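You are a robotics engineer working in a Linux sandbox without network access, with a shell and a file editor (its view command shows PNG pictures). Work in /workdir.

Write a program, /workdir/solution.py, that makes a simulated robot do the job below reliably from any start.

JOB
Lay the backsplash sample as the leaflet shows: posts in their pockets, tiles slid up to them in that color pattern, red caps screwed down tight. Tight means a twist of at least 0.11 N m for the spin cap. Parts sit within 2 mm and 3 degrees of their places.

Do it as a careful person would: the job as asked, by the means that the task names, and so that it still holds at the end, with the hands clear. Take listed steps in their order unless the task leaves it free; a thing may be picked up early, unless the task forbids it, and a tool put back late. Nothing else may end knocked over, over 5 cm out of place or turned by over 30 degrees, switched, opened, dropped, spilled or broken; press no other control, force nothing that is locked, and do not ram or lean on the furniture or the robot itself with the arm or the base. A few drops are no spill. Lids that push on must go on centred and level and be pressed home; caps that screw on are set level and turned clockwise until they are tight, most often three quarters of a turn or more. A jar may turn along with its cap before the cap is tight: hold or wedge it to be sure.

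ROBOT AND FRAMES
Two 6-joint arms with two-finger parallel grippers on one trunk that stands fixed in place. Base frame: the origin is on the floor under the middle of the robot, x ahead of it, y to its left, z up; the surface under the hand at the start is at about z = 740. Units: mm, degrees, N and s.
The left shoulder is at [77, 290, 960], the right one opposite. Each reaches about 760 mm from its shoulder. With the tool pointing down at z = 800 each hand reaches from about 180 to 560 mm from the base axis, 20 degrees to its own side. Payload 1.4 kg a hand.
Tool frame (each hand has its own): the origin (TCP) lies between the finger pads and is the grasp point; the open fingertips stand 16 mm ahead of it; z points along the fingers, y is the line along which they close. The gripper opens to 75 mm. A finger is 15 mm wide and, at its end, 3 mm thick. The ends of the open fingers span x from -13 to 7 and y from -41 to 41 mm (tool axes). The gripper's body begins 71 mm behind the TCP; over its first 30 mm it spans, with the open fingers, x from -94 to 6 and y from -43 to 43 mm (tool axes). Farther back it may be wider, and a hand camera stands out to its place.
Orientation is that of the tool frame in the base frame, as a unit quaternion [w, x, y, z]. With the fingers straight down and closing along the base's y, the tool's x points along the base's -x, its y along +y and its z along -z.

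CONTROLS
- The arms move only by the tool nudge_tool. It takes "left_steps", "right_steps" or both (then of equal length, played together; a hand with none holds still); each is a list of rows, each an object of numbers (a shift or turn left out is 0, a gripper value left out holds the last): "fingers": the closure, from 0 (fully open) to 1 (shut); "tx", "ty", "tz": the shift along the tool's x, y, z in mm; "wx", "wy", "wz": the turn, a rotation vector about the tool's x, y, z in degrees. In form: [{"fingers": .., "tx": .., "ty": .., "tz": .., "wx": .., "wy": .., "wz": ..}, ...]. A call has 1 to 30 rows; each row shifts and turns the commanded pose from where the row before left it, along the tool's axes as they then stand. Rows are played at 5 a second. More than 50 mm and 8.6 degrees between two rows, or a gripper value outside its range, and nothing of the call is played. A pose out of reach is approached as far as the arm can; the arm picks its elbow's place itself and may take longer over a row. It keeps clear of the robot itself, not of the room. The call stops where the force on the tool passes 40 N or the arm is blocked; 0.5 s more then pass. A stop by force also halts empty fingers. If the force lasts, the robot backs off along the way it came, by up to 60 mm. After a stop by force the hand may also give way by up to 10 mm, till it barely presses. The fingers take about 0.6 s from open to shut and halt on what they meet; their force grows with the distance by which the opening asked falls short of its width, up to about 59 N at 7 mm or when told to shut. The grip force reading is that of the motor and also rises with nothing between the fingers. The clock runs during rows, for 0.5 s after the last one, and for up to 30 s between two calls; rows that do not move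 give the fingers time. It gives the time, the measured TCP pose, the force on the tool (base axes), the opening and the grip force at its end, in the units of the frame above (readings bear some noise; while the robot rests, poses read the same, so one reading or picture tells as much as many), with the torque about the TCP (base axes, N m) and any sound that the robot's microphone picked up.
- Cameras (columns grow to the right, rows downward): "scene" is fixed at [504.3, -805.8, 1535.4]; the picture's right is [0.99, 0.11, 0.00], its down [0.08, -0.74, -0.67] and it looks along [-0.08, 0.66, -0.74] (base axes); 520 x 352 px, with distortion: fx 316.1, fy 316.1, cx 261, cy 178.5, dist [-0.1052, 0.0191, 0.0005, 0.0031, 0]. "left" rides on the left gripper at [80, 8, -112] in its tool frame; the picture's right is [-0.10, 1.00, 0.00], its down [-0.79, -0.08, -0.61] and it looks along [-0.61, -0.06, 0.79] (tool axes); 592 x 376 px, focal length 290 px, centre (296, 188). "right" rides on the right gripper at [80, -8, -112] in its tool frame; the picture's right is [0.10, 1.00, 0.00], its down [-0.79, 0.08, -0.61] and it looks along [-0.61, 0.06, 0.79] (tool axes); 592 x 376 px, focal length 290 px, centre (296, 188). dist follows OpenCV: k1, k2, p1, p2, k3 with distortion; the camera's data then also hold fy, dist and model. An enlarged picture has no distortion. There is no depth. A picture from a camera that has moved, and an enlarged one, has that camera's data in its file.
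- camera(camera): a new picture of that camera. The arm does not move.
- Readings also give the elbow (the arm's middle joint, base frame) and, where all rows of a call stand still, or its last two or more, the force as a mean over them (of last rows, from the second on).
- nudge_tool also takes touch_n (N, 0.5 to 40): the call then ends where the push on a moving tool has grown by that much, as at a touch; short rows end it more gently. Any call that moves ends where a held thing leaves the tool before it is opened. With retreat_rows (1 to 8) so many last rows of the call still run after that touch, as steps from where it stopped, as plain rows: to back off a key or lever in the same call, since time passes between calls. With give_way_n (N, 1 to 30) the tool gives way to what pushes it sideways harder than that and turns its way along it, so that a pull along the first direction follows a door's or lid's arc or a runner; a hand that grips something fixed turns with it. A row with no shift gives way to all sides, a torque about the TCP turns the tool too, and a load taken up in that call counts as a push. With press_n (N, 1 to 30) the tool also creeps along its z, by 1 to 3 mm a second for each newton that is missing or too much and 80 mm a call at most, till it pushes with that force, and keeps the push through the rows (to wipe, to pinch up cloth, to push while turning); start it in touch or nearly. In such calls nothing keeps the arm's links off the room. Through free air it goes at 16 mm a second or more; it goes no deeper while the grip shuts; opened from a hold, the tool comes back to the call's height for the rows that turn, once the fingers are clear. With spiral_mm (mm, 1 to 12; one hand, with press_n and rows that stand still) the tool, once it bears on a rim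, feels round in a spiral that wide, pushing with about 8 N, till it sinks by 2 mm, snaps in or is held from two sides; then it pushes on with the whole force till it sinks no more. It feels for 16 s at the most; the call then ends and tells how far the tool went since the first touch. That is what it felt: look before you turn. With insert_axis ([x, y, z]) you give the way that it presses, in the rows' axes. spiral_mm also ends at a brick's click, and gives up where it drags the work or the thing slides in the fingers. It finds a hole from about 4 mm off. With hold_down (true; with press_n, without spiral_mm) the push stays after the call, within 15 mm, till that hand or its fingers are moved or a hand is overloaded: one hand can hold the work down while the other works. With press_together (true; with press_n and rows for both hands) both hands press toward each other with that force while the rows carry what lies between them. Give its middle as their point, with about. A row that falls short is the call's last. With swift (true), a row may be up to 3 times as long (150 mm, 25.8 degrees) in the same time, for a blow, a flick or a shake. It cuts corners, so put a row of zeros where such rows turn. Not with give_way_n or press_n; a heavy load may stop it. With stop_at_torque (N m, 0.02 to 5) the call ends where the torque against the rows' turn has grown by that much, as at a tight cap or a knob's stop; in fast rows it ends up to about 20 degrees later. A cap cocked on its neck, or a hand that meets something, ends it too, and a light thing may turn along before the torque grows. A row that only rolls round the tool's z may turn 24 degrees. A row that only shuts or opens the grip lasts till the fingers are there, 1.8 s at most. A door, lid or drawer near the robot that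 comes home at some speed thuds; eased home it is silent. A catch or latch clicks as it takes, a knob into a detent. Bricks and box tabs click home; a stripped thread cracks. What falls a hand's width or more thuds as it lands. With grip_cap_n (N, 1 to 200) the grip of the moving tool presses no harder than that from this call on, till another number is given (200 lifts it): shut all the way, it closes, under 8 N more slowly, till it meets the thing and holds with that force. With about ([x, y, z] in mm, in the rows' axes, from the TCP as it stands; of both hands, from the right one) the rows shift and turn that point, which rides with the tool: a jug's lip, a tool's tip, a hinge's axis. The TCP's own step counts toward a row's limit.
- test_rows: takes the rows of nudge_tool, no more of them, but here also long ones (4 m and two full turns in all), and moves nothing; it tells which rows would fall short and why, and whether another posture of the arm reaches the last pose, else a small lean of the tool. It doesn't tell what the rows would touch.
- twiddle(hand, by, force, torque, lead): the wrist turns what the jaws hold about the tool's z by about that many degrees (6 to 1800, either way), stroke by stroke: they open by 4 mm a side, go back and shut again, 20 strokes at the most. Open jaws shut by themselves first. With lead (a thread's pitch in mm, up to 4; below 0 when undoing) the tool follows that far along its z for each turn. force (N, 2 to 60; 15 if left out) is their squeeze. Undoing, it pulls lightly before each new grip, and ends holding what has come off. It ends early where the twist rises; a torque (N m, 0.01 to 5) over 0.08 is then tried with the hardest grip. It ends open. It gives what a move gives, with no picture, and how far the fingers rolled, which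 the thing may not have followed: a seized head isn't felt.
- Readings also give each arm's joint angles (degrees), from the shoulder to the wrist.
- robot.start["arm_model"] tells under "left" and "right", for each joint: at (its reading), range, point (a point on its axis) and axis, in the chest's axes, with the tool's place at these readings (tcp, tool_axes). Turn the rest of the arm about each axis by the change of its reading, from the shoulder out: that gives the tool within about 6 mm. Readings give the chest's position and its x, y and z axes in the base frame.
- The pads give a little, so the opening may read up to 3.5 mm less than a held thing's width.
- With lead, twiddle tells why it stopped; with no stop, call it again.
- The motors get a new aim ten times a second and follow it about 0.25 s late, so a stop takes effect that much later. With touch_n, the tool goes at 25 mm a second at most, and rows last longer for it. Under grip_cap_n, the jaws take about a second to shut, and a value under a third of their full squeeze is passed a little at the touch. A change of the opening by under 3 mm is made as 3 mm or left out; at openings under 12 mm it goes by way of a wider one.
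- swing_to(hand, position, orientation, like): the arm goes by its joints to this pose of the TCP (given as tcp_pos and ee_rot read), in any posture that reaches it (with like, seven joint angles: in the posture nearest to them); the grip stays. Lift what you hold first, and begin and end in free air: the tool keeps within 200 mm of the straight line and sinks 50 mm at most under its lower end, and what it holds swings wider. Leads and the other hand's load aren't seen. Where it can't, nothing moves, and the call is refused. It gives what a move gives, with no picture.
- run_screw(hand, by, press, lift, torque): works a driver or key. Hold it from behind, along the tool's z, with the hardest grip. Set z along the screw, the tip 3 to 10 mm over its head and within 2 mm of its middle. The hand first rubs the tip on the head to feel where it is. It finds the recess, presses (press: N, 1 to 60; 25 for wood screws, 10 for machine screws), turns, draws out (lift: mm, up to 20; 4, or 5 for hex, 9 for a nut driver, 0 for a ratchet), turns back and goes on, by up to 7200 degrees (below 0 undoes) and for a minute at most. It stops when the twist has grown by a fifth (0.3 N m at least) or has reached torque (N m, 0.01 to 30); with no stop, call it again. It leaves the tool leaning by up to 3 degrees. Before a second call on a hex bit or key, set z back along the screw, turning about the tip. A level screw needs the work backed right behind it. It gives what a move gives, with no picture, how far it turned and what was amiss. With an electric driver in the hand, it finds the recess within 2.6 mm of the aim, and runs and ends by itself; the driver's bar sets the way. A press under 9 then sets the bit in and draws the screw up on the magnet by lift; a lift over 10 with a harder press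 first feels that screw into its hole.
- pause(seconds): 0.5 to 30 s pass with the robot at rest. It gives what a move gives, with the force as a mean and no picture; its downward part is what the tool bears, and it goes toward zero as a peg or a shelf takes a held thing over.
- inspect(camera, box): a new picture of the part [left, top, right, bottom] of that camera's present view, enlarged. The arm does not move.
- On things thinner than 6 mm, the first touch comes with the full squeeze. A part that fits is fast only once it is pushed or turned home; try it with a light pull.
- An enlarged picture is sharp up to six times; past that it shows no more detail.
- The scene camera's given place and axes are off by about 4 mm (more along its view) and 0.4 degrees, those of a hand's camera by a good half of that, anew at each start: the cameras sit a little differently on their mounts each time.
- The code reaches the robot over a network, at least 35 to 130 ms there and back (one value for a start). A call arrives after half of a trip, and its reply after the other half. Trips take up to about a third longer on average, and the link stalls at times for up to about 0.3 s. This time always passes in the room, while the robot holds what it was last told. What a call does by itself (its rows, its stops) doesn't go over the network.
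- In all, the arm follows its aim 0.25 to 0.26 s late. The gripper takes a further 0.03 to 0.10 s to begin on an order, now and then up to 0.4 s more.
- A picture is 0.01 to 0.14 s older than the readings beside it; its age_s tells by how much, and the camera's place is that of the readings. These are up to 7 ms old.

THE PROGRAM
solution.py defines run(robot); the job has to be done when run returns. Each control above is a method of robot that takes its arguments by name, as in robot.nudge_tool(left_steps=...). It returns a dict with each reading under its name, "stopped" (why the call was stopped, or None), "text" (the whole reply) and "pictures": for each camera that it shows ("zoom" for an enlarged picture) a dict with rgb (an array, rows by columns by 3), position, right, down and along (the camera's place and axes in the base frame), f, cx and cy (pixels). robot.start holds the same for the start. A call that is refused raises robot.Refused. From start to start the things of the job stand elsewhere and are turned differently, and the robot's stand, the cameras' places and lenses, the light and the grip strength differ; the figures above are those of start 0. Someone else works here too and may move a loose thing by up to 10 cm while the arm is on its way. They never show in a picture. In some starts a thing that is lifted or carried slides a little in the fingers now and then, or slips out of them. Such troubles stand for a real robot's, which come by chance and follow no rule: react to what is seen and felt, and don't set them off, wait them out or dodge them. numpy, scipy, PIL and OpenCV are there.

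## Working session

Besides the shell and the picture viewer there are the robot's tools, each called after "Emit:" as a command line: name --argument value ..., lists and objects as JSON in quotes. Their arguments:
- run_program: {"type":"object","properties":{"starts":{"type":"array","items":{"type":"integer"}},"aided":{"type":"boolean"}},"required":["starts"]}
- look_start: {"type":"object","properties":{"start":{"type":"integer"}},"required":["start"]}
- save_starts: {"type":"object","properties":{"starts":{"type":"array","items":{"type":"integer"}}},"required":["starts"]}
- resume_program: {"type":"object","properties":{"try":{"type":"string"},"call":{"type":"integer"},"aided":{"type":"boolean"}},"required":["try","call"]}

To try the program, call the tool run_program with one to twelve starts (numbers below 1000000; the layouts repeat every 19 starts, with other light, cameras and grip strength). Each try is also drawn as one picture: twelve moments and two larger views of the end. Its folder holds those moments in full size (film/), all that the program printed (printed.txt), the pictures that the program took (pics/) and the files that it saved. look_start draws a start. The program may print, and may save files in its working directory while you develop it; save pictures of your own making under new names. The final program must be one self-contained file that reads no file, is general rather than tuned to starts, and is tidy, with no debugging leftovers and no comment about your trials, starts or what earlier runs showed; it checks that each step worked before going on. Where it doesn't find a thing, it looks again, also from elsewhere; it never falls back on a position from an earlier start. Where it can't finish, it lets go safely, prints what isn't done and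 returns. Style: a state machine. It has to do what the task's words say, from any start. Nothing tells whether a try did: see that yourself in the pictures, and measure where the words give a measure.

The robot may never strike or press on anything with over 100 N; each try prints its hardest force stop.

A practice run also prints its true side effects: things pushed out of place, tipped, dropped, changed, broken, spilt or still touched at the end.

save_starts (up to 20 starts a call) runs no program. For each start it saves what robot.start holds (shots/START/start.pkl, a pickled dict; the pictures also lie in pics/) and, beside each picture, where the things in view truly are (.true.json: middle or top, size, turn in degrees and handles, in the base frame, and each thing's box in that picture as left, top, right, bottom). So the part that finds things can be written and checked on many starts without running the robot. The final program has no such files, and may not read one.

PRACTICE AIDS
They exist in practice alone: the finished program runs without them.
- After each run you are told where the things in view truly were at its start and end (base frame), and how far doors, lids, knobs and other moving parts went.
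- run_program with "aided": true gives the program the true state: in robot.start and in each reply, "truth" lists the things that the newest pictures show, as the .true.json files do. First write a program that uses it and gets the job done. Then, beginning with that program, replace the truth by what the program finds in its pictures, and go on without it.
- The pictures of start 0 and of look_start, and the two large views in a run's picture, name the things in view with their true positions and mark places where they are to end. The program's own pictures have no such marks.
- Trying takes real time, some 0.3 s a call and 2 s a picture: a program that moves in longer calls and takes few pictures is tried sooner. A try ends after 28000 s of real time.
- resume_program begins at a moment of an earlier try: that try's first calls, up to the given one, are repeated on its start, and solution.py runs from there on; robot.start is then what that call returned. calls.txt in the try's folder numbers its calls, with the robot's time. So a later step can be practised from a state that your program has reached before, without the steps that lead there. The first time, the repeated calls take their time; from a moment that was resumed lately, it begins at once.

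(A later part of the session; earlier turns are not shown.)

Emit:
run_program --starts '[1,2,3,4,5,7,8,9,11,14,15,16]' --aided true

```text
start 1: the program ran to its end; ended at 9 s after 16 calls; force stops 0; side effects: none; picture: runs/009_start1/film.png
truly, at the start (base frame, mm): tile backer board middle [384.0, -96.0, 749.0], turned -98.0 degrees; green long tile middle [533.0, -512.0, 758.0], turned -79.0 degrees; white long tile middle [510.0, 205.0, 758.0], turned -90.0 degrees; green long tile middle [430.0, 205.0, 758.0], turned -90.0 degrees; white half tile middle [455.0, -528.0, 758.0], turned -79.0 degrees; blue half tile middle [376.0, -544.0, 758.0], turned -79.0 degrees; leveling post middle [307.0, 226.0, 764.0], turned -152.0 degrees; leveling post middle [354.0, -456.0, 763.0], turned -149.0 degrees; spin cap middle [238.0, 227.0, 759.0], turned -111.0 degrees; spin cap middle [416.0, -453.0, 760.0], turned -112.0 degrees; right tile board middle [421.0, -535.0, 747.0], turned -79.0 degrees; left tile board middle [395.0, 205.0, 747.0], turned -90.0 degrees; cold handle middle [494.0, 700.0, 787.0], turned -90.0 degrees; knurled bonnet nut middle [500.0, 783.0, 766.0], turned -90.0 degrees; bearing ring middle [590.0, 700.0, 760.0], turned -90.0 degrees
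truly, at the end (base frame, mm): tile backer board middle [384.0, -96.0, 749.0], turned -98.0 degrees; green long tile middle [533.0, -512.0, 758.0], turned -79.0 degrees; white long tile middle [510.0, 205.0, 758.0], turned -90.0 degrees; green long tile middle [430.0, 205.0, 758.0], turned -90.0 degrees; white half tile middle [455.0, -528.0, 758.0], turned -79.0 degrees; blue half tile middle [376.0, -544.0, 758.0], turned -79.0 degrees; leveling post middle [307.0, 226.0, 764.0], turned -152.0 degrees; leveling post middle [354.0, -456.0, 763.0], turned -149.0 degrees; spin cap middle [238.0, 227.0, 759.0], turned -111.0 degrees; spin cap middle [416.0, -453.0, 760.0], turned -112.0 degrees; right tile board middle [421.0, -535.0, 747.0], turned -79.0 degrees; left tile board middle [395.0, 205.0, 747.0], turned -90.0 degrees; teal crew t-shirt middle [722.0, 313.0, 784.0], its own corners (two of the hem, then the upper outer ends) [[628.0, 305.0, 743.0], [732.0, 332.0, 742.0], [641.0, 184.0, 752.0], [653.0, 373.0, 741.0]], the middle of its top edge [832.0, 281.0, 744.0], 12% lying open; cold handle middle [494.0, 700.0, 787.0], turned -90.0 degrees

start 2: the program ran to its end; ended at 9 s after 16 calls; force stops 0; side effects: none; picture: runs/009_start2/film.png
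truly, at the start (base frame, mm): tile backer board middle [453.0, -5.0, 749.0], turned 103.0 degrees; green long tile middle [603.0, -351.0, 758.0], turned -97.0 degrees; white long tile middle [614.0, 301.0, 758.0], turned -93.0 degrees; green long tile middle [534.0, 305.0, 758.0], turned -93.0 degrees; white half tile middle [523.0, -341.0, 758.0], turned -97.0 degrees; blue half tile middle [444.0, -331.0, 758.0], turned -97.0 degrees; leveling post middle [408.0, 380.0, 764.0], turned 75.0 degrees; leveling post middle [501.0, -436.0, 762.0], turned -123.0 degrees; spin cap middle [337.0, 265.0, 758.0], turned -20.0 degrees; spin cap middle [376.0, -283.0, 760.0], turned -97.0 degrees; right tile board middle [489.0, -337.0, 747.0], turned -97.0 degrees; left tile board middle [499.0, 306.0, 747.0], turned -93.0 degrees
truly, at the end (base frame, mm): tile backer board middle [453.0, -5.0, 749.0], turned 103.0 degrees; green long tile middle [603.0, -351.0, 758.0], turned -97.0 degrees; white long tile middle [614.0, 301.0, 758.0], turned -93.0 degrees; green long tile middle [534.0, 305.0, 758.0], turned -93.0 degrees; white half tile middle [523.0, -341.0, 758.0], turned -97.0 degrees; blue half tile middle [444.0, -331.0, 758.0], turned -97.0 degrees; leveling post middle [408.0, 380.0, 764.0], turned 75.0 degrees; leveling post middle [501.0, -436.0, 762.0], turned -123.0 degrees; spin cap middle [337.0, 265.0, 758.0], turned -20.0 degrees; spin cap middle [376.0, -283.0, 760.0], turned -97.0 degrees; left tile board middle [499.0, 306.0, 747.0], turned -93.0 degrees; right tile board middle [489.0, -337.0, 747.0], turned -97.0 degrees; teal crew t-shirt middle [822.0, 413.0, 784.0], its own corners (two of the hem, then the upper outer ends) [[728.0, 405.0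, 743.0], [832.0, 432.0, 742.0], [741.0, 284.0, 752.0], [753.0, 472.0, 741.0]], the middle of its top edge [932.0, 381.0, 744.0], 12% lying open

start 3: the program ran to its end; ended at 11 s after 16 calls; force stops 0; side effects: none; picture: runs/009_start3/film.png
truly, at the start (base frame, mm): tile backer board middle [317.0, -153.0, 749.0], turned 99.0 degrees; green long tile middle [498.0, -499.0, 758.0], turned -96.0 degrees; white long tile middle [457.0, 179.0, 758.0], turned -99.0 degrees; green long tile middle [378.0, 192.0, 758.0], turned -99.0 degrees; white half tile middle [419.0, -491.0, 758.0], turned -96.0 degrees; blue half tile middle [339.0, -482.0, 758.0], turned -96.0 degrees; leveling post middle [407.0, -393.0, 762.0], turned -155.0 degrees; spin cap middle [303.0, 233.0, 760.0], turned 152.0 degrees; spin cap middle [418.0, -582.0, 759.0], turned 149.0 degrees; left tile board middle [344.0, 197.0, 747.0], turned -99.0 degrees; teal crew t-shirt middle [672.0, 263.0, 784.0], its own corners (two of the hem, then the upper outer ends) [[578.0, 255.0, 743.0], [682.0, 282.0, 742.0], [591.0, 134.0, 752.0], [603.0, 322.0, 741.0]], the middle of its top edge [782.0, 231.0, 744.0], 12% lying open; right tile board middle [384.0, -487.0, 747.0], turned -96.0 degrees; tile leaflet middle [695.0, -205.0, 873.0], turned -101.0 degrees
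truly, at the end (base frame, mm): tile backer board middle [317.0, -153.0, 749.0], turned 99.0 degrees; green long tile middle [498.0, -499.0, 758.0], turned -96.0 degrees; white long tile middle [457.0, 179.0, 758.0], turned -99.0 degrees; green long tile middle [378.0, 192.0, 758.0], turned -99.0 degrees; white half tile middle [419.0, -491.0, 758.0], turned -96.0 degrees; blue half tile middle [339.0, -482.0, 758.0], turned -96.0 degrees; leveling post middle [407.0, -393.0, 762.0], turned -155.0 degrees; spin cap middle [303.0, 233.0, 760.0], turned 152.0 degrees; spin cap middle [418.0, -582.0, 759.0], turned 149.0 degrees; right tile board middle [384.0, -487.0, 747.0], turned -96.0 degrees; left tile board middle [344.0, 197.0, 747.0], turned -99.0 degrees; teal crew t-shirt middle [672.0, 263.0, 784.0], its own corners (two of the hem, then the upper outer ends) [[578.0, 255.0, 743.0], [682.0, 282.0, 742.0], [591.0, 134.0, 752.0], [603.0, 322.0, 741.0]], the middle of its top edge [782.0, 231.0, 744.0], 12% lying open; tile leaflet middle [695.0, -205.0, 873.0], turned -101.0 degrees; cold handle middle [444.0, 650.0, 787.0], turned -90.0 degrees; bearing ring middle [540.0, 650.0, 760.0], turned -90.0 degrees; spout cap middle [625.0, 650.0, 771.0], turned -90.0 degrees

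start 4: the program ran to its end; ended at 10 s after 15 calls; force stops 0; side effects: none; picture: runs/009_start4/film.png
truly, at the start (base frame, mm): tile backer board middle [534.0, -80.0, 749.0], turned -80.0 degrees; green long tile middle [610.0, -395.0, 758.0], turned -90.0 degrees; white long tile middle [610.0, 242.0, 758.0], turned -99.0 degrees; green long tile middle [531.0, 255.0, 758.0], turned -99.0 degrees; white half tile middle [530.0, -395.0, 758.0], turned -90.0 degrees; blue half tile middle [450.0, -395.0, 758.0], turned -90.0 degrees; leveling post middle [402.0, 180.0, 762.0], turned 149.0 degrees; leveling post middle [501.0, -491.0, 762.0], turned 49.0 degrees; spin cap middle [334.0, 198.0, 759.0], turned -14.0 degrees; spin cap middle [333.0, -479.0, 758.0], turned 137.0 degrees; left tile board middle [496.0, 261.0, 747.0], turned -99.0 degrees; right tile board middle [495.0, -395.0, 747.0], turned -90.0 degrees
truly, at the end (base frame, mm): tile backer board middle [534.0, -80.0, 749.0], turned -80.0 degrees; green long tile middle [610.0, -395.0, 758.0], turned -90.0 degrees; white long tile middle [610.0, 242.0, 758.0], turned -99.0 degrees; green long tile middle [531.0, 255.0, 758.0], turned -99.0 degrees; white half tile middle [530.0, -395.0, 758.0], turned -90.0 degrees; blue half tile middle [450.0, -395.0, 758.0], turned -90.0 degrees; leveling post middle [402.0, 180.0, 762.0], turned 149.0 degrees; leveling post middle [501.0, -491.0, 762.0], turned 49.0 degrees; spin cap middle [334.0, 198.0, 759.0], turned -14.0 degrees; spin cap middle [333.0, -479.0, 758.0], turned 137.0 degrees; left tile board middle [496.0, 261.0, 747.0], turned -99.0 degrees; right tile board middle [495.0, -395.0, 747.0], turned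 -90.0 degrees; teal crew t-shirt middle [822.0, 363.0, 784.0], its own corners (two of the hem, then the upper outer ends) [[728.0, 355.0, 743.0], [832.0, 382.0, 742.0], [741.0, 234.0, 752.0], [753.0, 422.0, 741.0]], the middle of its top edge [932.0, 331.0, 744.0], 12% lying open

start 5: the program ran to its end; ended at 10 s after 16 calls; force stops 0; side effects: none; picture: runs/009_start5/film.png
truly, at the start (base frame, mm): tile backer board middle [402.0, -184.0, 749.0], turned 89.0 degrees; green long tile middle [507.0, -482.0, 758.0], turned -88.0 degrees; white long tile middle [489.0, 165.0, 758.0], turned -89.0 degrees; green long tile middle [409.0, 163.0, 758.0], turned -89.0 degrees; white half tile middle [427.0, -485.0, 758.0], turned -88.0 degrees; blue half tile middle [347.0, -488.0, 758.0], turned -88.0 degrees; leveling post middle [293.0, 198.0, 764.0], turned -110.0 degrees; leveling post middle [276.0, -530.0, 764.0], turned -88.0 degrees; spin cap middle [337.0, 121.0, 760.0], turned 116.0 degrees; spin cap middle [420.0, -558.0, 760.0], turned -94.0 degrees; right tile board middle [392.0, -486.0, 747.0], turned -88.0 degrees; left tile board middle [374.0, 163.0, 747.0], turned -89.0 degrees; cold handle middle [494.0, 650.0, 787.0], turned -90.0 degrees; knurled bonnet nut middle [500.0, 733.0, 766.0], turned -90.0 degrees; bearing ring middle [590.0, 650.0, 760.0], turned -90.0 degrees
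truly, at the end (base frame, mm): tile backer board middle [402.0, -184.0, 749.0], turned 89.0 degrees; green long tile middle [507.0, -482.0, 758.0], turned -88.0 degrees; white long tile middle [489.0, 165.0, 758.0], turned -89.0 degrees; green long tile middle [409.0, 163.0, 758.0], turned -89.0 degrees; white half tile middle [427.0, -485.0, 758.0], turned -88.0 degrees; blue half tile middle [347.0, -488.0, 758.0], turned -88.0 degrees; leveling post middle [293.0, 198.0, 764.0], turned -110.0 degrees; leveling post middle [276.0, -530.0, 764.0], turned -88.0 degrees; spin cap middle [337.0, 121.0, 760.0], turned 116.0 degrees; spin cap middle [420.0, -558.0, 760.0], turned -94.0 degrees; right tile board middle [392.0, -486.0, 747.0], turned -88.0 degrees; left tile board middle [374.0, 163.0, 747.0], turned -89.0 degrees; teal crew t-shirt middle [722.0, 263.0, 784.0], its own corners (two of the hem, then the upper outer ends) [[628.0, 255.0, 743.0], [732.0, 282.0, 742.0], [641.0, 134.0, 752.0], [653.0, 322.0, 741.0]], the middle of its top edge [832.0, 231.0, 744.0], 12% lying open; cold handle middle [494.0, 650.0, 787.0], turned -90.0 degrees; bearing ring middle [590.0, 650.0, 760.0], turned -90.0 degrees; tile leaflet middle [798.0, -237.0, 873.0], turned -106.0 degrees

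start 7: the program ran to its end; ended at 10 s after 16 calls; force stops 0; side effects: none; picture: runs/009_start7/film.png
truly, at the start (base frame, mm): tile backer board middle [500.0, -162.0, 749.0], turned -101.0 degrees; green long tile middle [573.0, -498.0, 758.0], turned -89.0 degrees; white long tile middle [555.0, 151.0, 758.0], turned -97.0 degrees; green long tile middle [475.0, 161.0, 758.0], turned -97.0 degrees; white half tile middle [493.0, -499.0, 758.0], turned -89.0 degrees; blue half tile middle [413.0, -500.0, 758.0], turned -89.0 degrees; leveling post middle [329.0, 251.0, 764.0], turned -177.0 degrees; leveling post middle [283.0, -566.0, 758.0], turned 83.0 degrees; spin cap middle [414.0, 215.0, 760.0], turned 6.0 degrees; spin cap middle [324.0, -418.0, 760.0], turned 39.0 degrees; left tile board middle [441.0, 166.0, 747.0], turned -97.0 degrees
truly, at the end (base frame, mm): tile backer board middle [500.0, -162.0, 749.0], turned -101.0 degrees; green long tile middle [573.0, -498.0, 758.0], turned -89.0 degrees; white long tile middle [555.0, 151.0, 758.0], turned -97.0 degrees; green long tile middle [475.0, 161.0, 758.0], turned -97.0 degrees; white half tile middle [493.0, -499.0, 758.0], turned -89.0 degrees; blue half tile middle [413.0, -500.0, 758.0], turned -89.0 degrees; leveling post middle [283.0, -566.0, 758.0], turned 83.0 degrees; spin cap middle [414.0, 215.0, 760.0], turned 6.0 degrees; spin cap middle [324.0, -418.0, 760.0], turned 39.0 degrees; right tile board middle [458.0, -499.0, 747.0], turned -89.0 degrees; left tile board middle [441.0, 166.0, 747.0], turned -97.0 degrees; teal crew t-shirt middle [772.0, 263.0, 784.0], its own corners (two of the hem, then the upper outer ends) [[678.0, 255.0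, 743.0], [782.0, 282.0, 742.0], [691.0, 134.0, 752.0], [703.0, 322.0, 741.0]], the middle of its top edge [882.0, 231.0, 744.0], 12% lying open; cold handle middle [544.0, 650.0, 787.0], turned -90.0 degrees; bearing ring middle [640.0, 650.0, 760.0], turned -90.0 degrees

start 8: the program ran to its end; ended at 10 s after 16 calls; force stops 0; side effects: none; picture: runs/009_start8/film.png
truly, at the start (base frame, mm): tile backer board middle [470.0, -111.0, 749.0], turned 103.0 degrees; green long tile middle [647.0, -446.0, 758.0], turned -88.0 degrees; white long tile middle [606.0, 233.0, 758.0], turned -87.0 degrees; green long tile middle [526.0, 228.0, 758.0], turned -87.0 degrees; white half tile middle [567.0, -449.0, 758.0], turned -88.0 degrees; blue half tile middle [487.0, -453.0, 758.0], turned -88.0 degrees; leveling post middle [436.0, 213.0, 764.0], turned 175.0 degrees; leveling post middle [377.0, -524.0, 762.0], turned 24.0 degrees; spin cap middle [346.0, 198.0, 760.0], turned -176.0 degrees; spin cap middle [371.0, -377.0, 759.0], turned -110.0 degrees; left tile board middle [491.0, 226.0, 747.0], turned -87.0 degrees; right tile board middle [532.0, -451.0, 747.0], turned -88.0 degrees
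truly, at the end (base frame, mm): tile backer board middle [470.0, -111.0, 749.0], turned 103.0 degrees; green long tile middle [647.0, -446.0, 758.0], turned -88.0 degrees; white long tile middle [606.0, 233.0, 758.0], turned -87.0 degrees; green long tile middle [526.0, 228.0, 758.0], turned -87.0 degrees; white half tile middle [567.0, -449.0, 758.0], turned -88.0 degrees; blue half tile middle [487.0, -453.0, 758.0], turned -88.0 degrees; leveling post middle [436.0, 213.0, 764.0], turned 175.0 degrees; leveling post middle [377.0, -524.0, 762.0], turned 24.0 degrees; spin cap middle [346.0, 198.0, 760.0], turned -176.0 degrees; spin cap middle [371.0, -377.0, 759.0], turned -110.0 degrees; left tile board middle [491.0, 226.0, 747.0], turned -87.0 degrees; right tile board middle [532.0, -451.0, 747.0], turned -88.0 degrees; teal crew t-shirt middle [822.0, 313.0, 784.0], its own corners (two of the hem, then the upper outer ends) [[728.0, 305.0, 743.0], [832.0, 332.0, 742.0], [741.0, 184.0, 752.0], [753.0, 372.0, 741.0]], the middle of its top edge [932.0, 281.0, 744.0], 12% lying open

start 9: the program ran to its end; ended at 10 s after 15 calls; force stops 0; side effects: none; picture: runs/009_start9/film.png
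truly, at the start (base frame, mm): tile backer board middle [540.0, -12.0, 749.0], turned -84.0 degrees; green long tile middle [632.0, -314.0, 758.0], turned -69.0 degrees; white long tile middle [616.0, 318.0, 758.0], turned -85.0 degrees; green long tile middle [536.0, 311.0, 758.0], turned -85.0 degrees; white half tile middle [557.0, -343.0, 758.0], turned -69.0 degrees; blue half tile middle [482.0, -371.0, 758.0], turned -69.0 degrees; leveling post middle [415.0, 397.0, 762.0], turned -172.0 degrees; leveling post middle [523.0, -253.0, 762.0], turned -120.0 degrees; spin cap middle [338.0, 301.0, 758.0], turned 74.0 degrees; spin cap middle [568.0, -420.0, 760.0], turned -146.0 degrees; right tile board middle [525.0, -355.0, 747.0], turned -69.0 degrees; left tile board middle [501.0, 308.0, 747.0], turned -85.0 degrees
truly, at the end (base frame, mm): tile backer board middle [540.0, -12.0, 749.0], turned -84.0 degrees; green long tile middle [632.0, -314.0, 758.0], turned -69.0 degrees; white long tile middle [616.0, 318.0, 758.0], turned -85.0 degrees; green long tile middle [536.0, 311.0, 758.0], turned -85.0 degrees; white half tile middle [557.0, -343.0, 758.0], turned -69.0 degrees; blue half tile middle [482.0, -371.0, 758.0], turned -69.0 degrees; leveling post middle [415.0, 397.0, 762.0], turned -172.0 degrees; leveling post middle [523.0, -253.0, 762.0], turned -120.0 degrees; spin cap middle [338.0, 301.0, 758.0], turned 74.0 degrees; spin cap middle [568.0, -420.0, 760.0], turned -146.0 degrees; left tile board middle [501.0, 308.0, 747.0], turned -85.0 degrees; right tile board middle [525.0, -355.0, 747.0], turned -69.0 degrees; teal crew t-shirt middle [822.0, 413.0, 784.0], its own corners (two of the hem, then the upper outer ends) [[728.0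, 405.0, 743.0], [832.0, 432.0, 742.0], [741.0, 284.0, 752.0], [753.0, 473.0, 741.0]], the middle of its top edge [932.0, 381.0, 744.0], 12% lying open

start 11: the program ran to its end; ended at 11 s after 16 calls; force stops 0; side effects: none; picture: runs/009_start11/film.png
truly, at the start (base frame, mm): tile backer board middle [405.0, -248.0, 749.0], turned -90.0 degrees; green long tile middle [510.0, -555.0, 758.0], turned -89.0 degrees; white long tile middle [459.0, 166.0, 758.0], turned -96.0 degrees; green long tile middle [380.0, 174.0, 758.0], turned -96.0 degrees; white half tile middle [430.0, -556.0, 758.0], turned -89.0 degrees; blue half tile middle [350.0, -557.0, 758.0], turned -89.0 degrees; leveling post middle [290.0, 91.0, 762.0], turned -95.0 degrees; leveling post middle [364.0, -638.0, 764.0], turned 21.0 degrees; spin cap middle [311.0, 202.0, 760.0], turned -79.0 degrees; spin cap middle [237.0, -476.0, 759.0], turned -33.0 degrees; right tile board middle [395.0, -557.0, 747.0], turned -89.0 degrees; left tile board middle [345.0, 178.0, 747.0], turned -96.0 degrees
truly, at the end (base frame, mm): tile backer board middle [405.0, -248.0, 749.0], turned -90.0 degrees; green long tile middle [510.0, -555.0, 758.0], turned -89.0 degrees; white long tile middle [459.0, 166.0, 758.0], turned -96.0 degrees; green long tile middle [380.0, 174.0, 758.0], turned -96.0 degrees; white half tile middle [430.0, -556.0, 758.0], turned -89.0 degrees; blue half tile middle [350.0, -557.0, 758.0], turned -89.0 degrees; leveling post middle [290.0, 91.0, 762.0], turned -95.0 degrees; leveling post middle [364.0, -638.0, 764.0], turned 21.0 degrees; spin cap middle [237.0, -476.0, 759.0], turned -33.0 degrees; right tile board middle [395.0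, -557.0, 747.0], turned -89.0 degrees; left tile board middle [345.0, 178.0, 747.0], turned -96.0 degrees; teal crew t-shirt middle [672.0, 213.0, 784.0], its own corners (two of the hem, then the upper outer ends) [[578.0, 205.0, 743.0], [682.0, 232.0, 742.0], [591.0, 84.0, 752.0], [603.0, 272.0, 741.0]], the middle of its top edge [782.0, 181.0, 744.0], 12% lying open; cold handle middle [444.0, 600.0, 787.0], turned -90.0 degrees; bearing ring middle [540.0, 600.0, 760.0], turned -90.0 degrees; spout cap middle [625.0, 600.0, 771.0], turned -90.0 degrees; diverter board middle [550.0, 635.0, 748.0], turned -90.0 degrees

start 14: the program ran to its end; ended at 9 s after 16 calls; force stops 0; side effects: none; picture: runs/009_start14/film.png
truly, at the start (base frame, mm): tile backer board middle [374.0, -35.0, 749.0], turned 93.0 degrees; green long tile middle [507.0, -342.0, 758.0], turned -85.0 degrees; white long tile middle [517.0, 295.0, 758.0], turned -120.0 degrees; green long tile middle [447.0, 335.0, 758.0], turned -120.0 degrees; white half tile middle [427.0, -349.0, 758.0], turned -85.0 degrees; blue half tile middle [347.0, -355.0, 758.0], turned -85.0 degrees; leveling post middle [367.0, 338.0, 764.0], turned -16.0 degrees; leveling post middle [232.0, -427.0, 761.0], turned -168.0 degrees; spin cap middle [314.0, 380.0, 760.0], turned -173.0 degrees; spin cap middle [360.0, -436.0, 760.0], turned -36.0 degrees; right tile board middle [392.0, -352.0, 747.0], turned -85.0 degrees; left tile board middle [417.0, 352.0, 747.0], turned -120.0 degrees
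truly, at the end (base frame, mm): tile backer board middle [374.0, -35.0, 749.0], turned 93.0 degrees; green long tile middle [507.0, -342.0, 758.0], turned -85.0 degrees; white long tile middle [517.0, 295.0, 758.0], turned -120.0 degrees; green long tile middle [447.0, 335.0, 758.0], turned -120.0 degrees; white half tile middle [427.0, -349.0, 758.0], turned -85.0 degrees; blue half tile middle [347.0, -355.0, 758.0], turned -85.0 degrees; leveling post middle [367.0, 338.0, 764.0], turned -16.0 degrees; leveling post middle [232.0, -427.0, 761.0], turned -168.0 degrees; spin cap middle [314.0, 380.0, 760.0], turned -173.0 degrees; spin cap middle [360.0, -436.0, 760.0], turned -36.0 degrees; left tile board middle [417.0, 352.0, 747.0], turned -120.0 degrees; right tile board middle [392.0, -352.0, 747.0], turned -85.0 degrees; teal crew t-shirt middle [722.0, 413.0, 784.0], its own corners (two of the hem, then the upper outer ends) [[628.0, 405.0, 743.0], [732.0, 432.0, 742.0], [641.0, 284.0, 752.0], [653.0, 473.0, 741.0]], the middle of its top edge [832.0, 381.0, 744.0], 12% lying open

start 15: the program ran to its end; ended at 10 s after 16 calls; force stops 0; side effects: none; picture: runs/009_start15/film.png
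truly, at the start (base frame, mm): tile backer board middle [448.0, -131.0, 749.0], turned 8.0 degrees; green long tile middle [572.0, -535.0, 758.0], turned -90.0 degrees; white long tile middle [565.0, 195.0, 758.0], turned -73.0 degrees; green long tile middle [488.0, 172.0, 758.0], turned -73.0 degrees; white half tile middle [492.0, -535.0, 758.0], turned -90.0 degrees; blue half tile middle [412.0, -534.0, 758.0], turned -90.0 degrees; leveling post middle [362.0, 220.0, 764.0], turned 153.0 degrees; leveling post middle [353.0, -432.0, 761.0], turned -2.0 degrees; spin cap middle [443.0, 63.0, 759.0], turned -158.0 degrees; spin cap middle [344.0, -594.0, 760.0], turned -34.0 degrees; right tile board middle [457.0, -535.0, 747.0], turned -90.0 degrees; cold handle middle [544.0, 650.0, 787.0], turned -90.0 degrees; left tile board middle [455.0, 161.0, 747.0], turned -73.0 degrees
truly, at the end (base frame, mm): tile backer board middle [448.0, -131.0, 749.0], turned 8.0 degrees; green long tile middle [572.0, -535.0, 758.0], turned -90.0 degrees; white long tile middle [565.0, 195.0, 758.0], turned -73.0 degrees; green long tile middle [488.0, 172.0, 758.0], turned -73.0 degrees; white half tile middle [492.0, -535.0, 758.0], turned -90.0 degrees; blue half tile middle [412.0, -534.0, 758.0], turned -90.0 degrees; leveling post middle [362.0, 220.0, 764.0], turned 153.0 degrees; leveling post middle [353.0, -432.0, 761.0], turned -2.0 degrees; spin cap middle [443.0, 63.0, 759.0], turned -158.0 degrees; spin cap middle [344.0, -594.0, 760.0], turned -34.0 degrees; right tile board middle [457.0, -535.0, 747.0], turned -90.0 degrees; left tile board middle [455.0, 161.0, 747.0], turned -73.0 degrees; teal crew t-shirt middle [772.0, 263.0, 784.0], its own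 corners (two of the hem, then the upper outer ends) [[678.0, 255.0, 743.0], [782.0, 282.0, 742.0], [691.0, 134.0, 752.0], [703.0, 322.0, 741.0]], the middle of its top edge [882.0, 231.0, 744.0], 12% lying open; cold handle middle [544.0, 650.0, 787.0], turned -90.0 degrees

start 16: the program ran to its end; ended at 10 s after 16 calls; force stops 0; side effects: none; picture: runs/009_start16/film.png
truly, at the start (base frame, mm): tile backer board middle [447.0, -44.0, 749.0], turned -13.0 degrees; green long tile middle [605.0, -472.0, 758.0], turned -81.0 degrees; white long tile middle [594.0, 258.0, 758.0], turned -99.0 degrees; green long tile middle [515.0, 271.0, 758.0], turned -99.0 degrees; white half tile middle [526.0, -485.0, 758.0], turned -81.0 degrees; blue half tile middle [447.0, -498.0, 758.0], turned -81.0 degrees; leveling post middle [302.0, 287.0, 758.0], turned -47.0 degrees; leveling post middle [349.0, -513.0, 764.0], turned 177.0 degrees; spin cap middle [382.0, 301.0, 760.0], turned 174.0 degrees; spin cap middle [290.0, -367.0, 755.0], turned 21.0 degrees; right tile board middle [492.0, -491.0, 747.0], turned -81.0 degrees; left tile board middle [480.0, 277.0, 747.0], turned -99.0 degrees; cold handle middle [544.0, 700.0, 787.0], turned -90.0 degrees
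truly, at the end (base frame, mm): tile backer board middle [447.0, -44.0, 749.0], turned -13.0 degrees; green long tile middle [605.0, -472.0, 758.0], turned -81.0 degrees; white long tile middle [594.0, 258.0, 758.0], turned -99.0 degrees; green long tile middle [515.0, 271.0, 758.0], turned -99.0 degrees; white half tile middle [526.0, -485.0, 758.0], turned -81.0 degrees; blue half tile middle [447.0, -498.0, 758.0], turned -81.0 degrees; leveling post middle [302.0, 287.0, 758.0], turned -47.0 degrees; leveling post middle [349.0, -513.0, 764.0], turned 177.0 degrees; spin cap middle [382.0, 301.0, 760.0], turned 174.0 degrees; spin cap middle [290.0, -367.0, 755.0], turned 21.0 degrees; left tile board middle [480.0, 277.0, 747.0], turned -99.0 degrees; right tile board middle [492.0, -491.0, 747.0], turned -81.0 degrees; teal crew t-shirt middle [772.0, 313.0, 784.0], its own corners (two of the hem, then the upper outer ends) [[678.0, 305.0, 743.0], [782.0, 332.0, 742.0], [691.0, 184.0, 752.0], [703.0, 372.0, 741.0]], the middle of its top edge [882.0, 281.0, 744.0], 12% lying open; cold handle middle [544.0, 700.0, 787.0], turned -90.0 degrees
```

```bash
cd /workdir; ls -l --time-style=full-iso runs/009*/{solution.py,log.pkl} | awk '{print $7,$9}'
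```

```text
10:04:27.595412529 runs/009_start1/log.pkl
10:03:59.736782343 runs/009_start1/solution.py
10:05:05.532961564 runs/009_start11/log.pkl
10:04:45.952360849 runs/009_start11/solution.py
10:05:08.277363457 runs/009_start14/log.pkl
10:04:49.882772650 runs/009_start14/solution.py
10:05:50.165539698 runs/009_start15/log.pkl
10:05:28.283445566 runs/009_start15/solution.py
10:04:32.303730166 runs/009_start16/log.pkl
10:04:01.701423218 runs/009_start16/solution.py
10:04:30.901808394 runs/009_start2/log.pkl
10:04:01.984584331 runs/009_start2/solution.py
10:05:49.306797283 runs/009_start3/log.pkl
10:05:27.296253880 runs/009_start3/solution.py
10:05:45.899510926 runs/009_start4/log.pkl
10:05:23.220782285 runs/009_start4/solution.py
10:05:46.787459661 runs/009_start5/log.pkl
10:05:26.784440514 runs/009_start5/solution.py
10:05:08.209214318 runs/009_start7/log.pkl
10:04:48.000077253 runs/009_start7/solution.py
10:05:08.496868084 runs/009_start8/log.pkl
10:04:49.406763429 runs/009_start8/solution.py
10:04:29.678296399 runs/009_start9/log.pkl
10:04:02.534366214 runs/009_start9/solution.py
```

```bash
cd /workdir && ls -la . src tmp runs && cat src/kin0.py && cat src/e4.py
```

```text
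.:
total 44
drwxr-xr-x  8 agent agent 4096 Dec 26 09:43 .
drwxr-xr-x 22 root  root  4096 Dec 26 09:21 ..
-rw-r--r--  1 agent agent  755 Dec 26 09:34 mont.py
drwxr-xr-x  2 agent agent 4096 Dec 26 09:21 pics
drwxr-xr-x 22 agent agent 4096 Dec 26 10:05 runs
drwxr-xr-x 21 agent agent 4096 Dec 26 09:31 shots
-rw-r--r--  1 agent agent 4673 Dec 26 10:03 solution.py
drwxr-xr-x  2 agent agent 4096 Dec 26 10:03 src
drwxr-xr-x  3 agent agent 4096 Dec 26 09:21 start0
drwxr-xr-x  2 agent agent 4096 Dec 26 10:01 tmp

runs:
total 88
drwxr-xr-x 22 agent agent 4096 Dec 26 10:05 .
drwxr-xr-x  8 agent agent 4096 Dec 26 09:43 ..
drwxr-xr-x  3 agent agent 4096 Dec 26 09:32 002_start1
drwxr-xr-x  4 agent agent 4096 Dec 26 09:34 003_start0
drwxr-xr-x  4 agent agent 4096 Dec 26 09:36 004_start0
drwxr-xr-x  4 agent agent 4096 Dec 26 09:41 005_start0
drwxr-xr-x  4 agent agent 4096 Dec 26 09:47 006_start0
drwxr-xr-x  4 agent agent 4096 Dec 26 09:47 006_start19
drwxr-xr-x  4 agent agent 4096 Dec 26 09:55 007_start0
drwxr-xr-x  4 agent agent 4096 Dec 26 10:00 008_start0
drwxr-xr-x  4 agent agent 4096 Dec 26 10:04 009_start1
drwxr-xr-x  4 agent agent 4096 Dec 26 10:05 009_start11
drwxr-xr-x  4 agent agent 4096 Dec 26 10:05 009_start14
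drwxr-xr-x  4 agent agent 4096 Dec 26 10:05 009_start15
drwxr-xr-x  4 agent agent 4096 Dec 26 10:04 009_start16
drwxr-xr-x  4 agent agent 4096 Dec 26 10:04 009_start2
drwxr-xr-x  4 agent agent 4096 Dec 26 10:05 009_start3
drwxr-xr-x  4 agent agent 4096 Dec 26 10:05 009_start4
drwxr-xr-x  4 agent agent 4096 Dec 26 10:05 009_start5
drwxr-xr-x  4 agent agent 4096 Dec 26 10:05 009_start7
drwxr-xr-x  4 agent agent 4096 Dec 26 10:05 009_start8
drwxr-xr-x  4 agent agent 4096 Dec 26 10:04 009_start9

src:
total 28
drwxr-xr-x 2 agent agent 4096 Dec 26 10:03 .
drwxr-xr-x 8 agent agent 4096 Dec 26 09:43 ..
-rw-r--r-- 1 agent agent  987 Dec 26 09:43 e1.py
-rw-r--r-- 1 agent agent 1786 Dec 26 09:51 e2.py
-rw-r--r-- 1 agent agent 1055 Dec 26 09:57 e3.py
-rw-r--r-- 1 agent agent 1247 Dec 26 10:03 e4.py
-rw-r--r-- 1 agent agent 3426 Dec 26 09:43 kin0.py

tmp:
total 14080
drwxr-xr-x 2 agent agent    4096 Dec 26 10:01 .
drwxr-xr-x 8 agent agent    4096 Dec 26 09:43 ..
-rw-r--r-- 1 agent agent    1557 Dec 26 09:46 ba.py
-rw-r--r-- 1 agent agent    4771 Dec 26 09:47 ba2.py
-rw-r--r-- 1 agent agent    1585 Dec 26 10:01 fing.py
-rw-r--r-- 1 agent agent    1486 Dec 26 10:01 fing2.py
-rw-r--r-- 1 agent agent     996 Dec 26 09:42 k0.py
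-rw-r--r-- 1 agent agent     499 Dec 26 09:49 lay.py
-rw-r--r-- 1 agent agent 3036918 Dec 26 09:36 leaf.png
-rw-r--r-- 1 agent agent 1227199 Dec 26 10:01 m.png
-rw-r--r-- 1 agent agent 2870309 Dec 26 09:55 m2.png
-rw-r--r-- 1 agent agent    1231 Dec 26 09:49 reach.py
-rw-r--r-- 1 agent agent 3765803 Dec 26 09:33 scenes0.png
-rw-r--r-- 1 agent agent 2211801 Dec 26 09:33 scenes1.png
-rw-r--r-- 1 agent agent 1256771 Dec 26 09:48 top.png
import numpy as np, pickle, time
from scipy.spatial.transform import Rotation as Rot
np.set_printoptions(precision=2,suppress=True,linewidth=170)
def rot(v): return Rot.from_rotvec(v,degrees=True).as_matrix()
def rv(R): return Rot.from_matrix(R).as_rotvec(degrees=True)
def Rx(a): return rot([a,0,0])
def Ry(a): return rot([0,a,0])
def Rz(a): return rot([0,0,a])
def mk(R=np.eye(3),p=(0,0,0)):
    T=np.eye(4);T[:3,:3]=R;T[:3,3]=p;return T
def inv(T): return mk(T[:3,:3].T,-T[:3,:3].T@T[:3,3])
DOWN=np.diag([-1.,1,-1])
BASE={'left':np.array([60.,300,960]),'right':np.array([60.,-300,960])}
def fk(h,q):
    R=Rz(q[0]);p=BASE[h]+R@[20,0,0]
    R=R@Ry(q[1]);p=p+R@[0,0,264]
    R=R@Ry(q[2]-90);p=p+R@[245,0,60]
    R=R@Ry(q[3]-90);p=p+R@[0,0,-74]
    R=R@Rx(q[4])@Rz(q[5])@DOWN
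    return mk(R,p+R@[44,0,166.3])
LO=np.array([-148,-88,2,-88,-88,-118.]);HI=np.array([148,118,175,88,88,118.])
def ik(h,T):
    R=T[:3,:3];W=T[:3,3]-R@[44,0,166.3]-BASE[h]
    q1=np.degrees(np.arctan2(W[1],W[0]))
    pitch,q5,q6=Rot.from_matrix(Rz(-q1)@R@DOWN).as_euler('YXZ',degrees=True)
    P=Rz(-q1)@W+Ry(pitch)@[0,0,74]-[20,0,0]
    L=np.hypot(245,60);d=np.hypot(P[0],P[2])
    c=(d*d-264**2-L*L)/(2*264*L)
    if abs(c)>1: return None
    e=np.arccos(c)
    q2=np.degrees(np.arctan2(P[0],P[2])-np.arctan2(L*np.sin(e),264+L*np.cos(e)))
    q3=np.degrees(e+np.arctan2(60,245))
    return np.array([q1,q2,q3,pitch+180-q2-q3,q5,q6])
def joints(r,h):
    j=r[h+'_joint angles'];s=1 if h=='right' else -1
    return np.array([s*j[0],j[1],j[3],j[4],-s*(j[5]-90),-s*j[6]])
def pose(r,h):
    q=r[h+'_ee_rot']; return mk(Rot.from_quat([q[1],q[2],q[3],q[0]]).as_matrix(),r[h+'_tcp_pos'])
def tool(p,yaw=0,pitch=0,side=0):
    return mk(Rz(yaw)@DOWN@Ry(pitch)@Rx(side),p)
class Bot:
    def __init__(s,robot):
        s.robot=robot;s.r=robot.start;s.cmd={h:pose(s.r,h) for h in BASE};s.log=[];s.n=0
    def rows(s,h,T,step=45,ang=8,minrows=1):
        A=s.cmd[h];d=T[:3,3]-A[:3,3];w=rv(A[:3,:3].T@T[:3,:3])
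        n=int(max(minrows,np.ceil(np.linalg.norm(d)/step),np.ceil(np.linalg.norm(w)/ang)))
        out=[];P=A
        for k in range(1,n+1):
            Q=mk(A[:3,:3]@rot(w*k/n),A[:3,3]+d*k/n);D=inv(P)@Q;P=Q
            out.append(dict(zip(['tx','ty','tz','wx','wy','wz'],[float(x) for x in [*D[:3,3],*rv(D[:3,:3])]])))
        return out
    def call(s,name,**k):
        t0=time.time();r=getattr(s.robot,name)(**k);s.n+=1
        if 't' in r and 'left_tcp_pos' in r: s.r=r
        s.log.append(dict(n=s.n,name=name,args=k,cmd={h:c.copy() for h,c in s.cmd.items()},dt=time.time()-t0,r={a:b for a,b in r.items() if a!='pictures'}))
        return r
    def go(s,h,T,step=45,ang=8,hold=0,fingers=None,**k):
        rows=s.rows(h,T,step,ang)+[{'tx':0.}]*hold
        if fingers is not None: rows[0]=dict(rows[0],fingers=fingers)
        s.cmd[h]=T.copy()
        r=s.call('nudge_tool',**{h+'_steps':rows},**k)
        if r['stopped']: print('STOP',r['stopped'])
        return r
    def save(s): pickle.dump(s.log,open('log.pkl','wb'))
    def zoom(s,h,P,w=100):
        T=pose(s.r,h);sg=1 if h=='left' else -1
        C=T@mk(np.array([[-.098*sg,.995,0],[-.788,-.077*sg,-.611],[-.608,-.06*sg,.791]]).T,[80,8*sg,-112])
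        c=inv(C)@[*P,1];u=296+290*c[0]/c[2];v=188+290*c[1]/c[2];hh=w*376/592
        u=np.clip(u,w/2,592-w/2);v=np.clip(v,hh/2,376-hh/2)
        return s.call('inspect',camera=h,box=[int(u-w/2),int(v-hh/2),int(u+w/2),int(v+hh/2)])
def both(b,L,R,fingers=None):
    n=max(len(b.rows('left',L)),len(b.rows('right',R)))
    l=b.rows('left',L,minrows=n)+[{'tx':0.}];r=b.rows('right',R,minrows=n)+[{'tx':0.}]
    if fingers is not None: l[0]['fingers']=fingers;r[0]['fingers']=fingers
    b.cmd={'left':L,'right':R}
    o=b.call('nudge_tool',left_steps=l,right_steps=r)
    if o['stopped']: print(o['stopped'])
def run(robot):
    b=Bot(robot)
    pickle.dump({k:v for k,v in robot.start.items() if k!='pictures'},open('start.pkl','wb'))
    for L,R in [((290,380,960,0,5),(290,-520,960,0,5)),((290,200,960,0,5),(290,-350,960,0,5)),((290,30,960,0,5),(290,-190,960,0,5)),((420,100,960,-15,-5),(430,-150,960,10,-5)),((440,300,960,0,-5),(430,-450,960,-10,-5))]:
        both(b,tool(L[:3],*L[3:]),tool(R[:3],*R[3:]),1.)
        for h in BASE: b.call('camera',camera=h)
    lf=[t for l in b.log if 'truth' in l['r'] for t in l['r']['truth'] if 'leaflet' in t['name']]
    if lf:
        p=robot.start['pictures']['scene'];d=np.array(lf[0]['centre'])-p['position']
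        u=p['cx']+p['f']*(d@p['right'])/(d@p['along']);v=p['cy']+p['f']*(d@p['down'])/(d@p['along'])
        b.call('inspect',camera='scene',box=[int(max(u-75,0)),int(max(v-60,0)),int(min(u+75,520)),int(v+70)])
    b.save()
```

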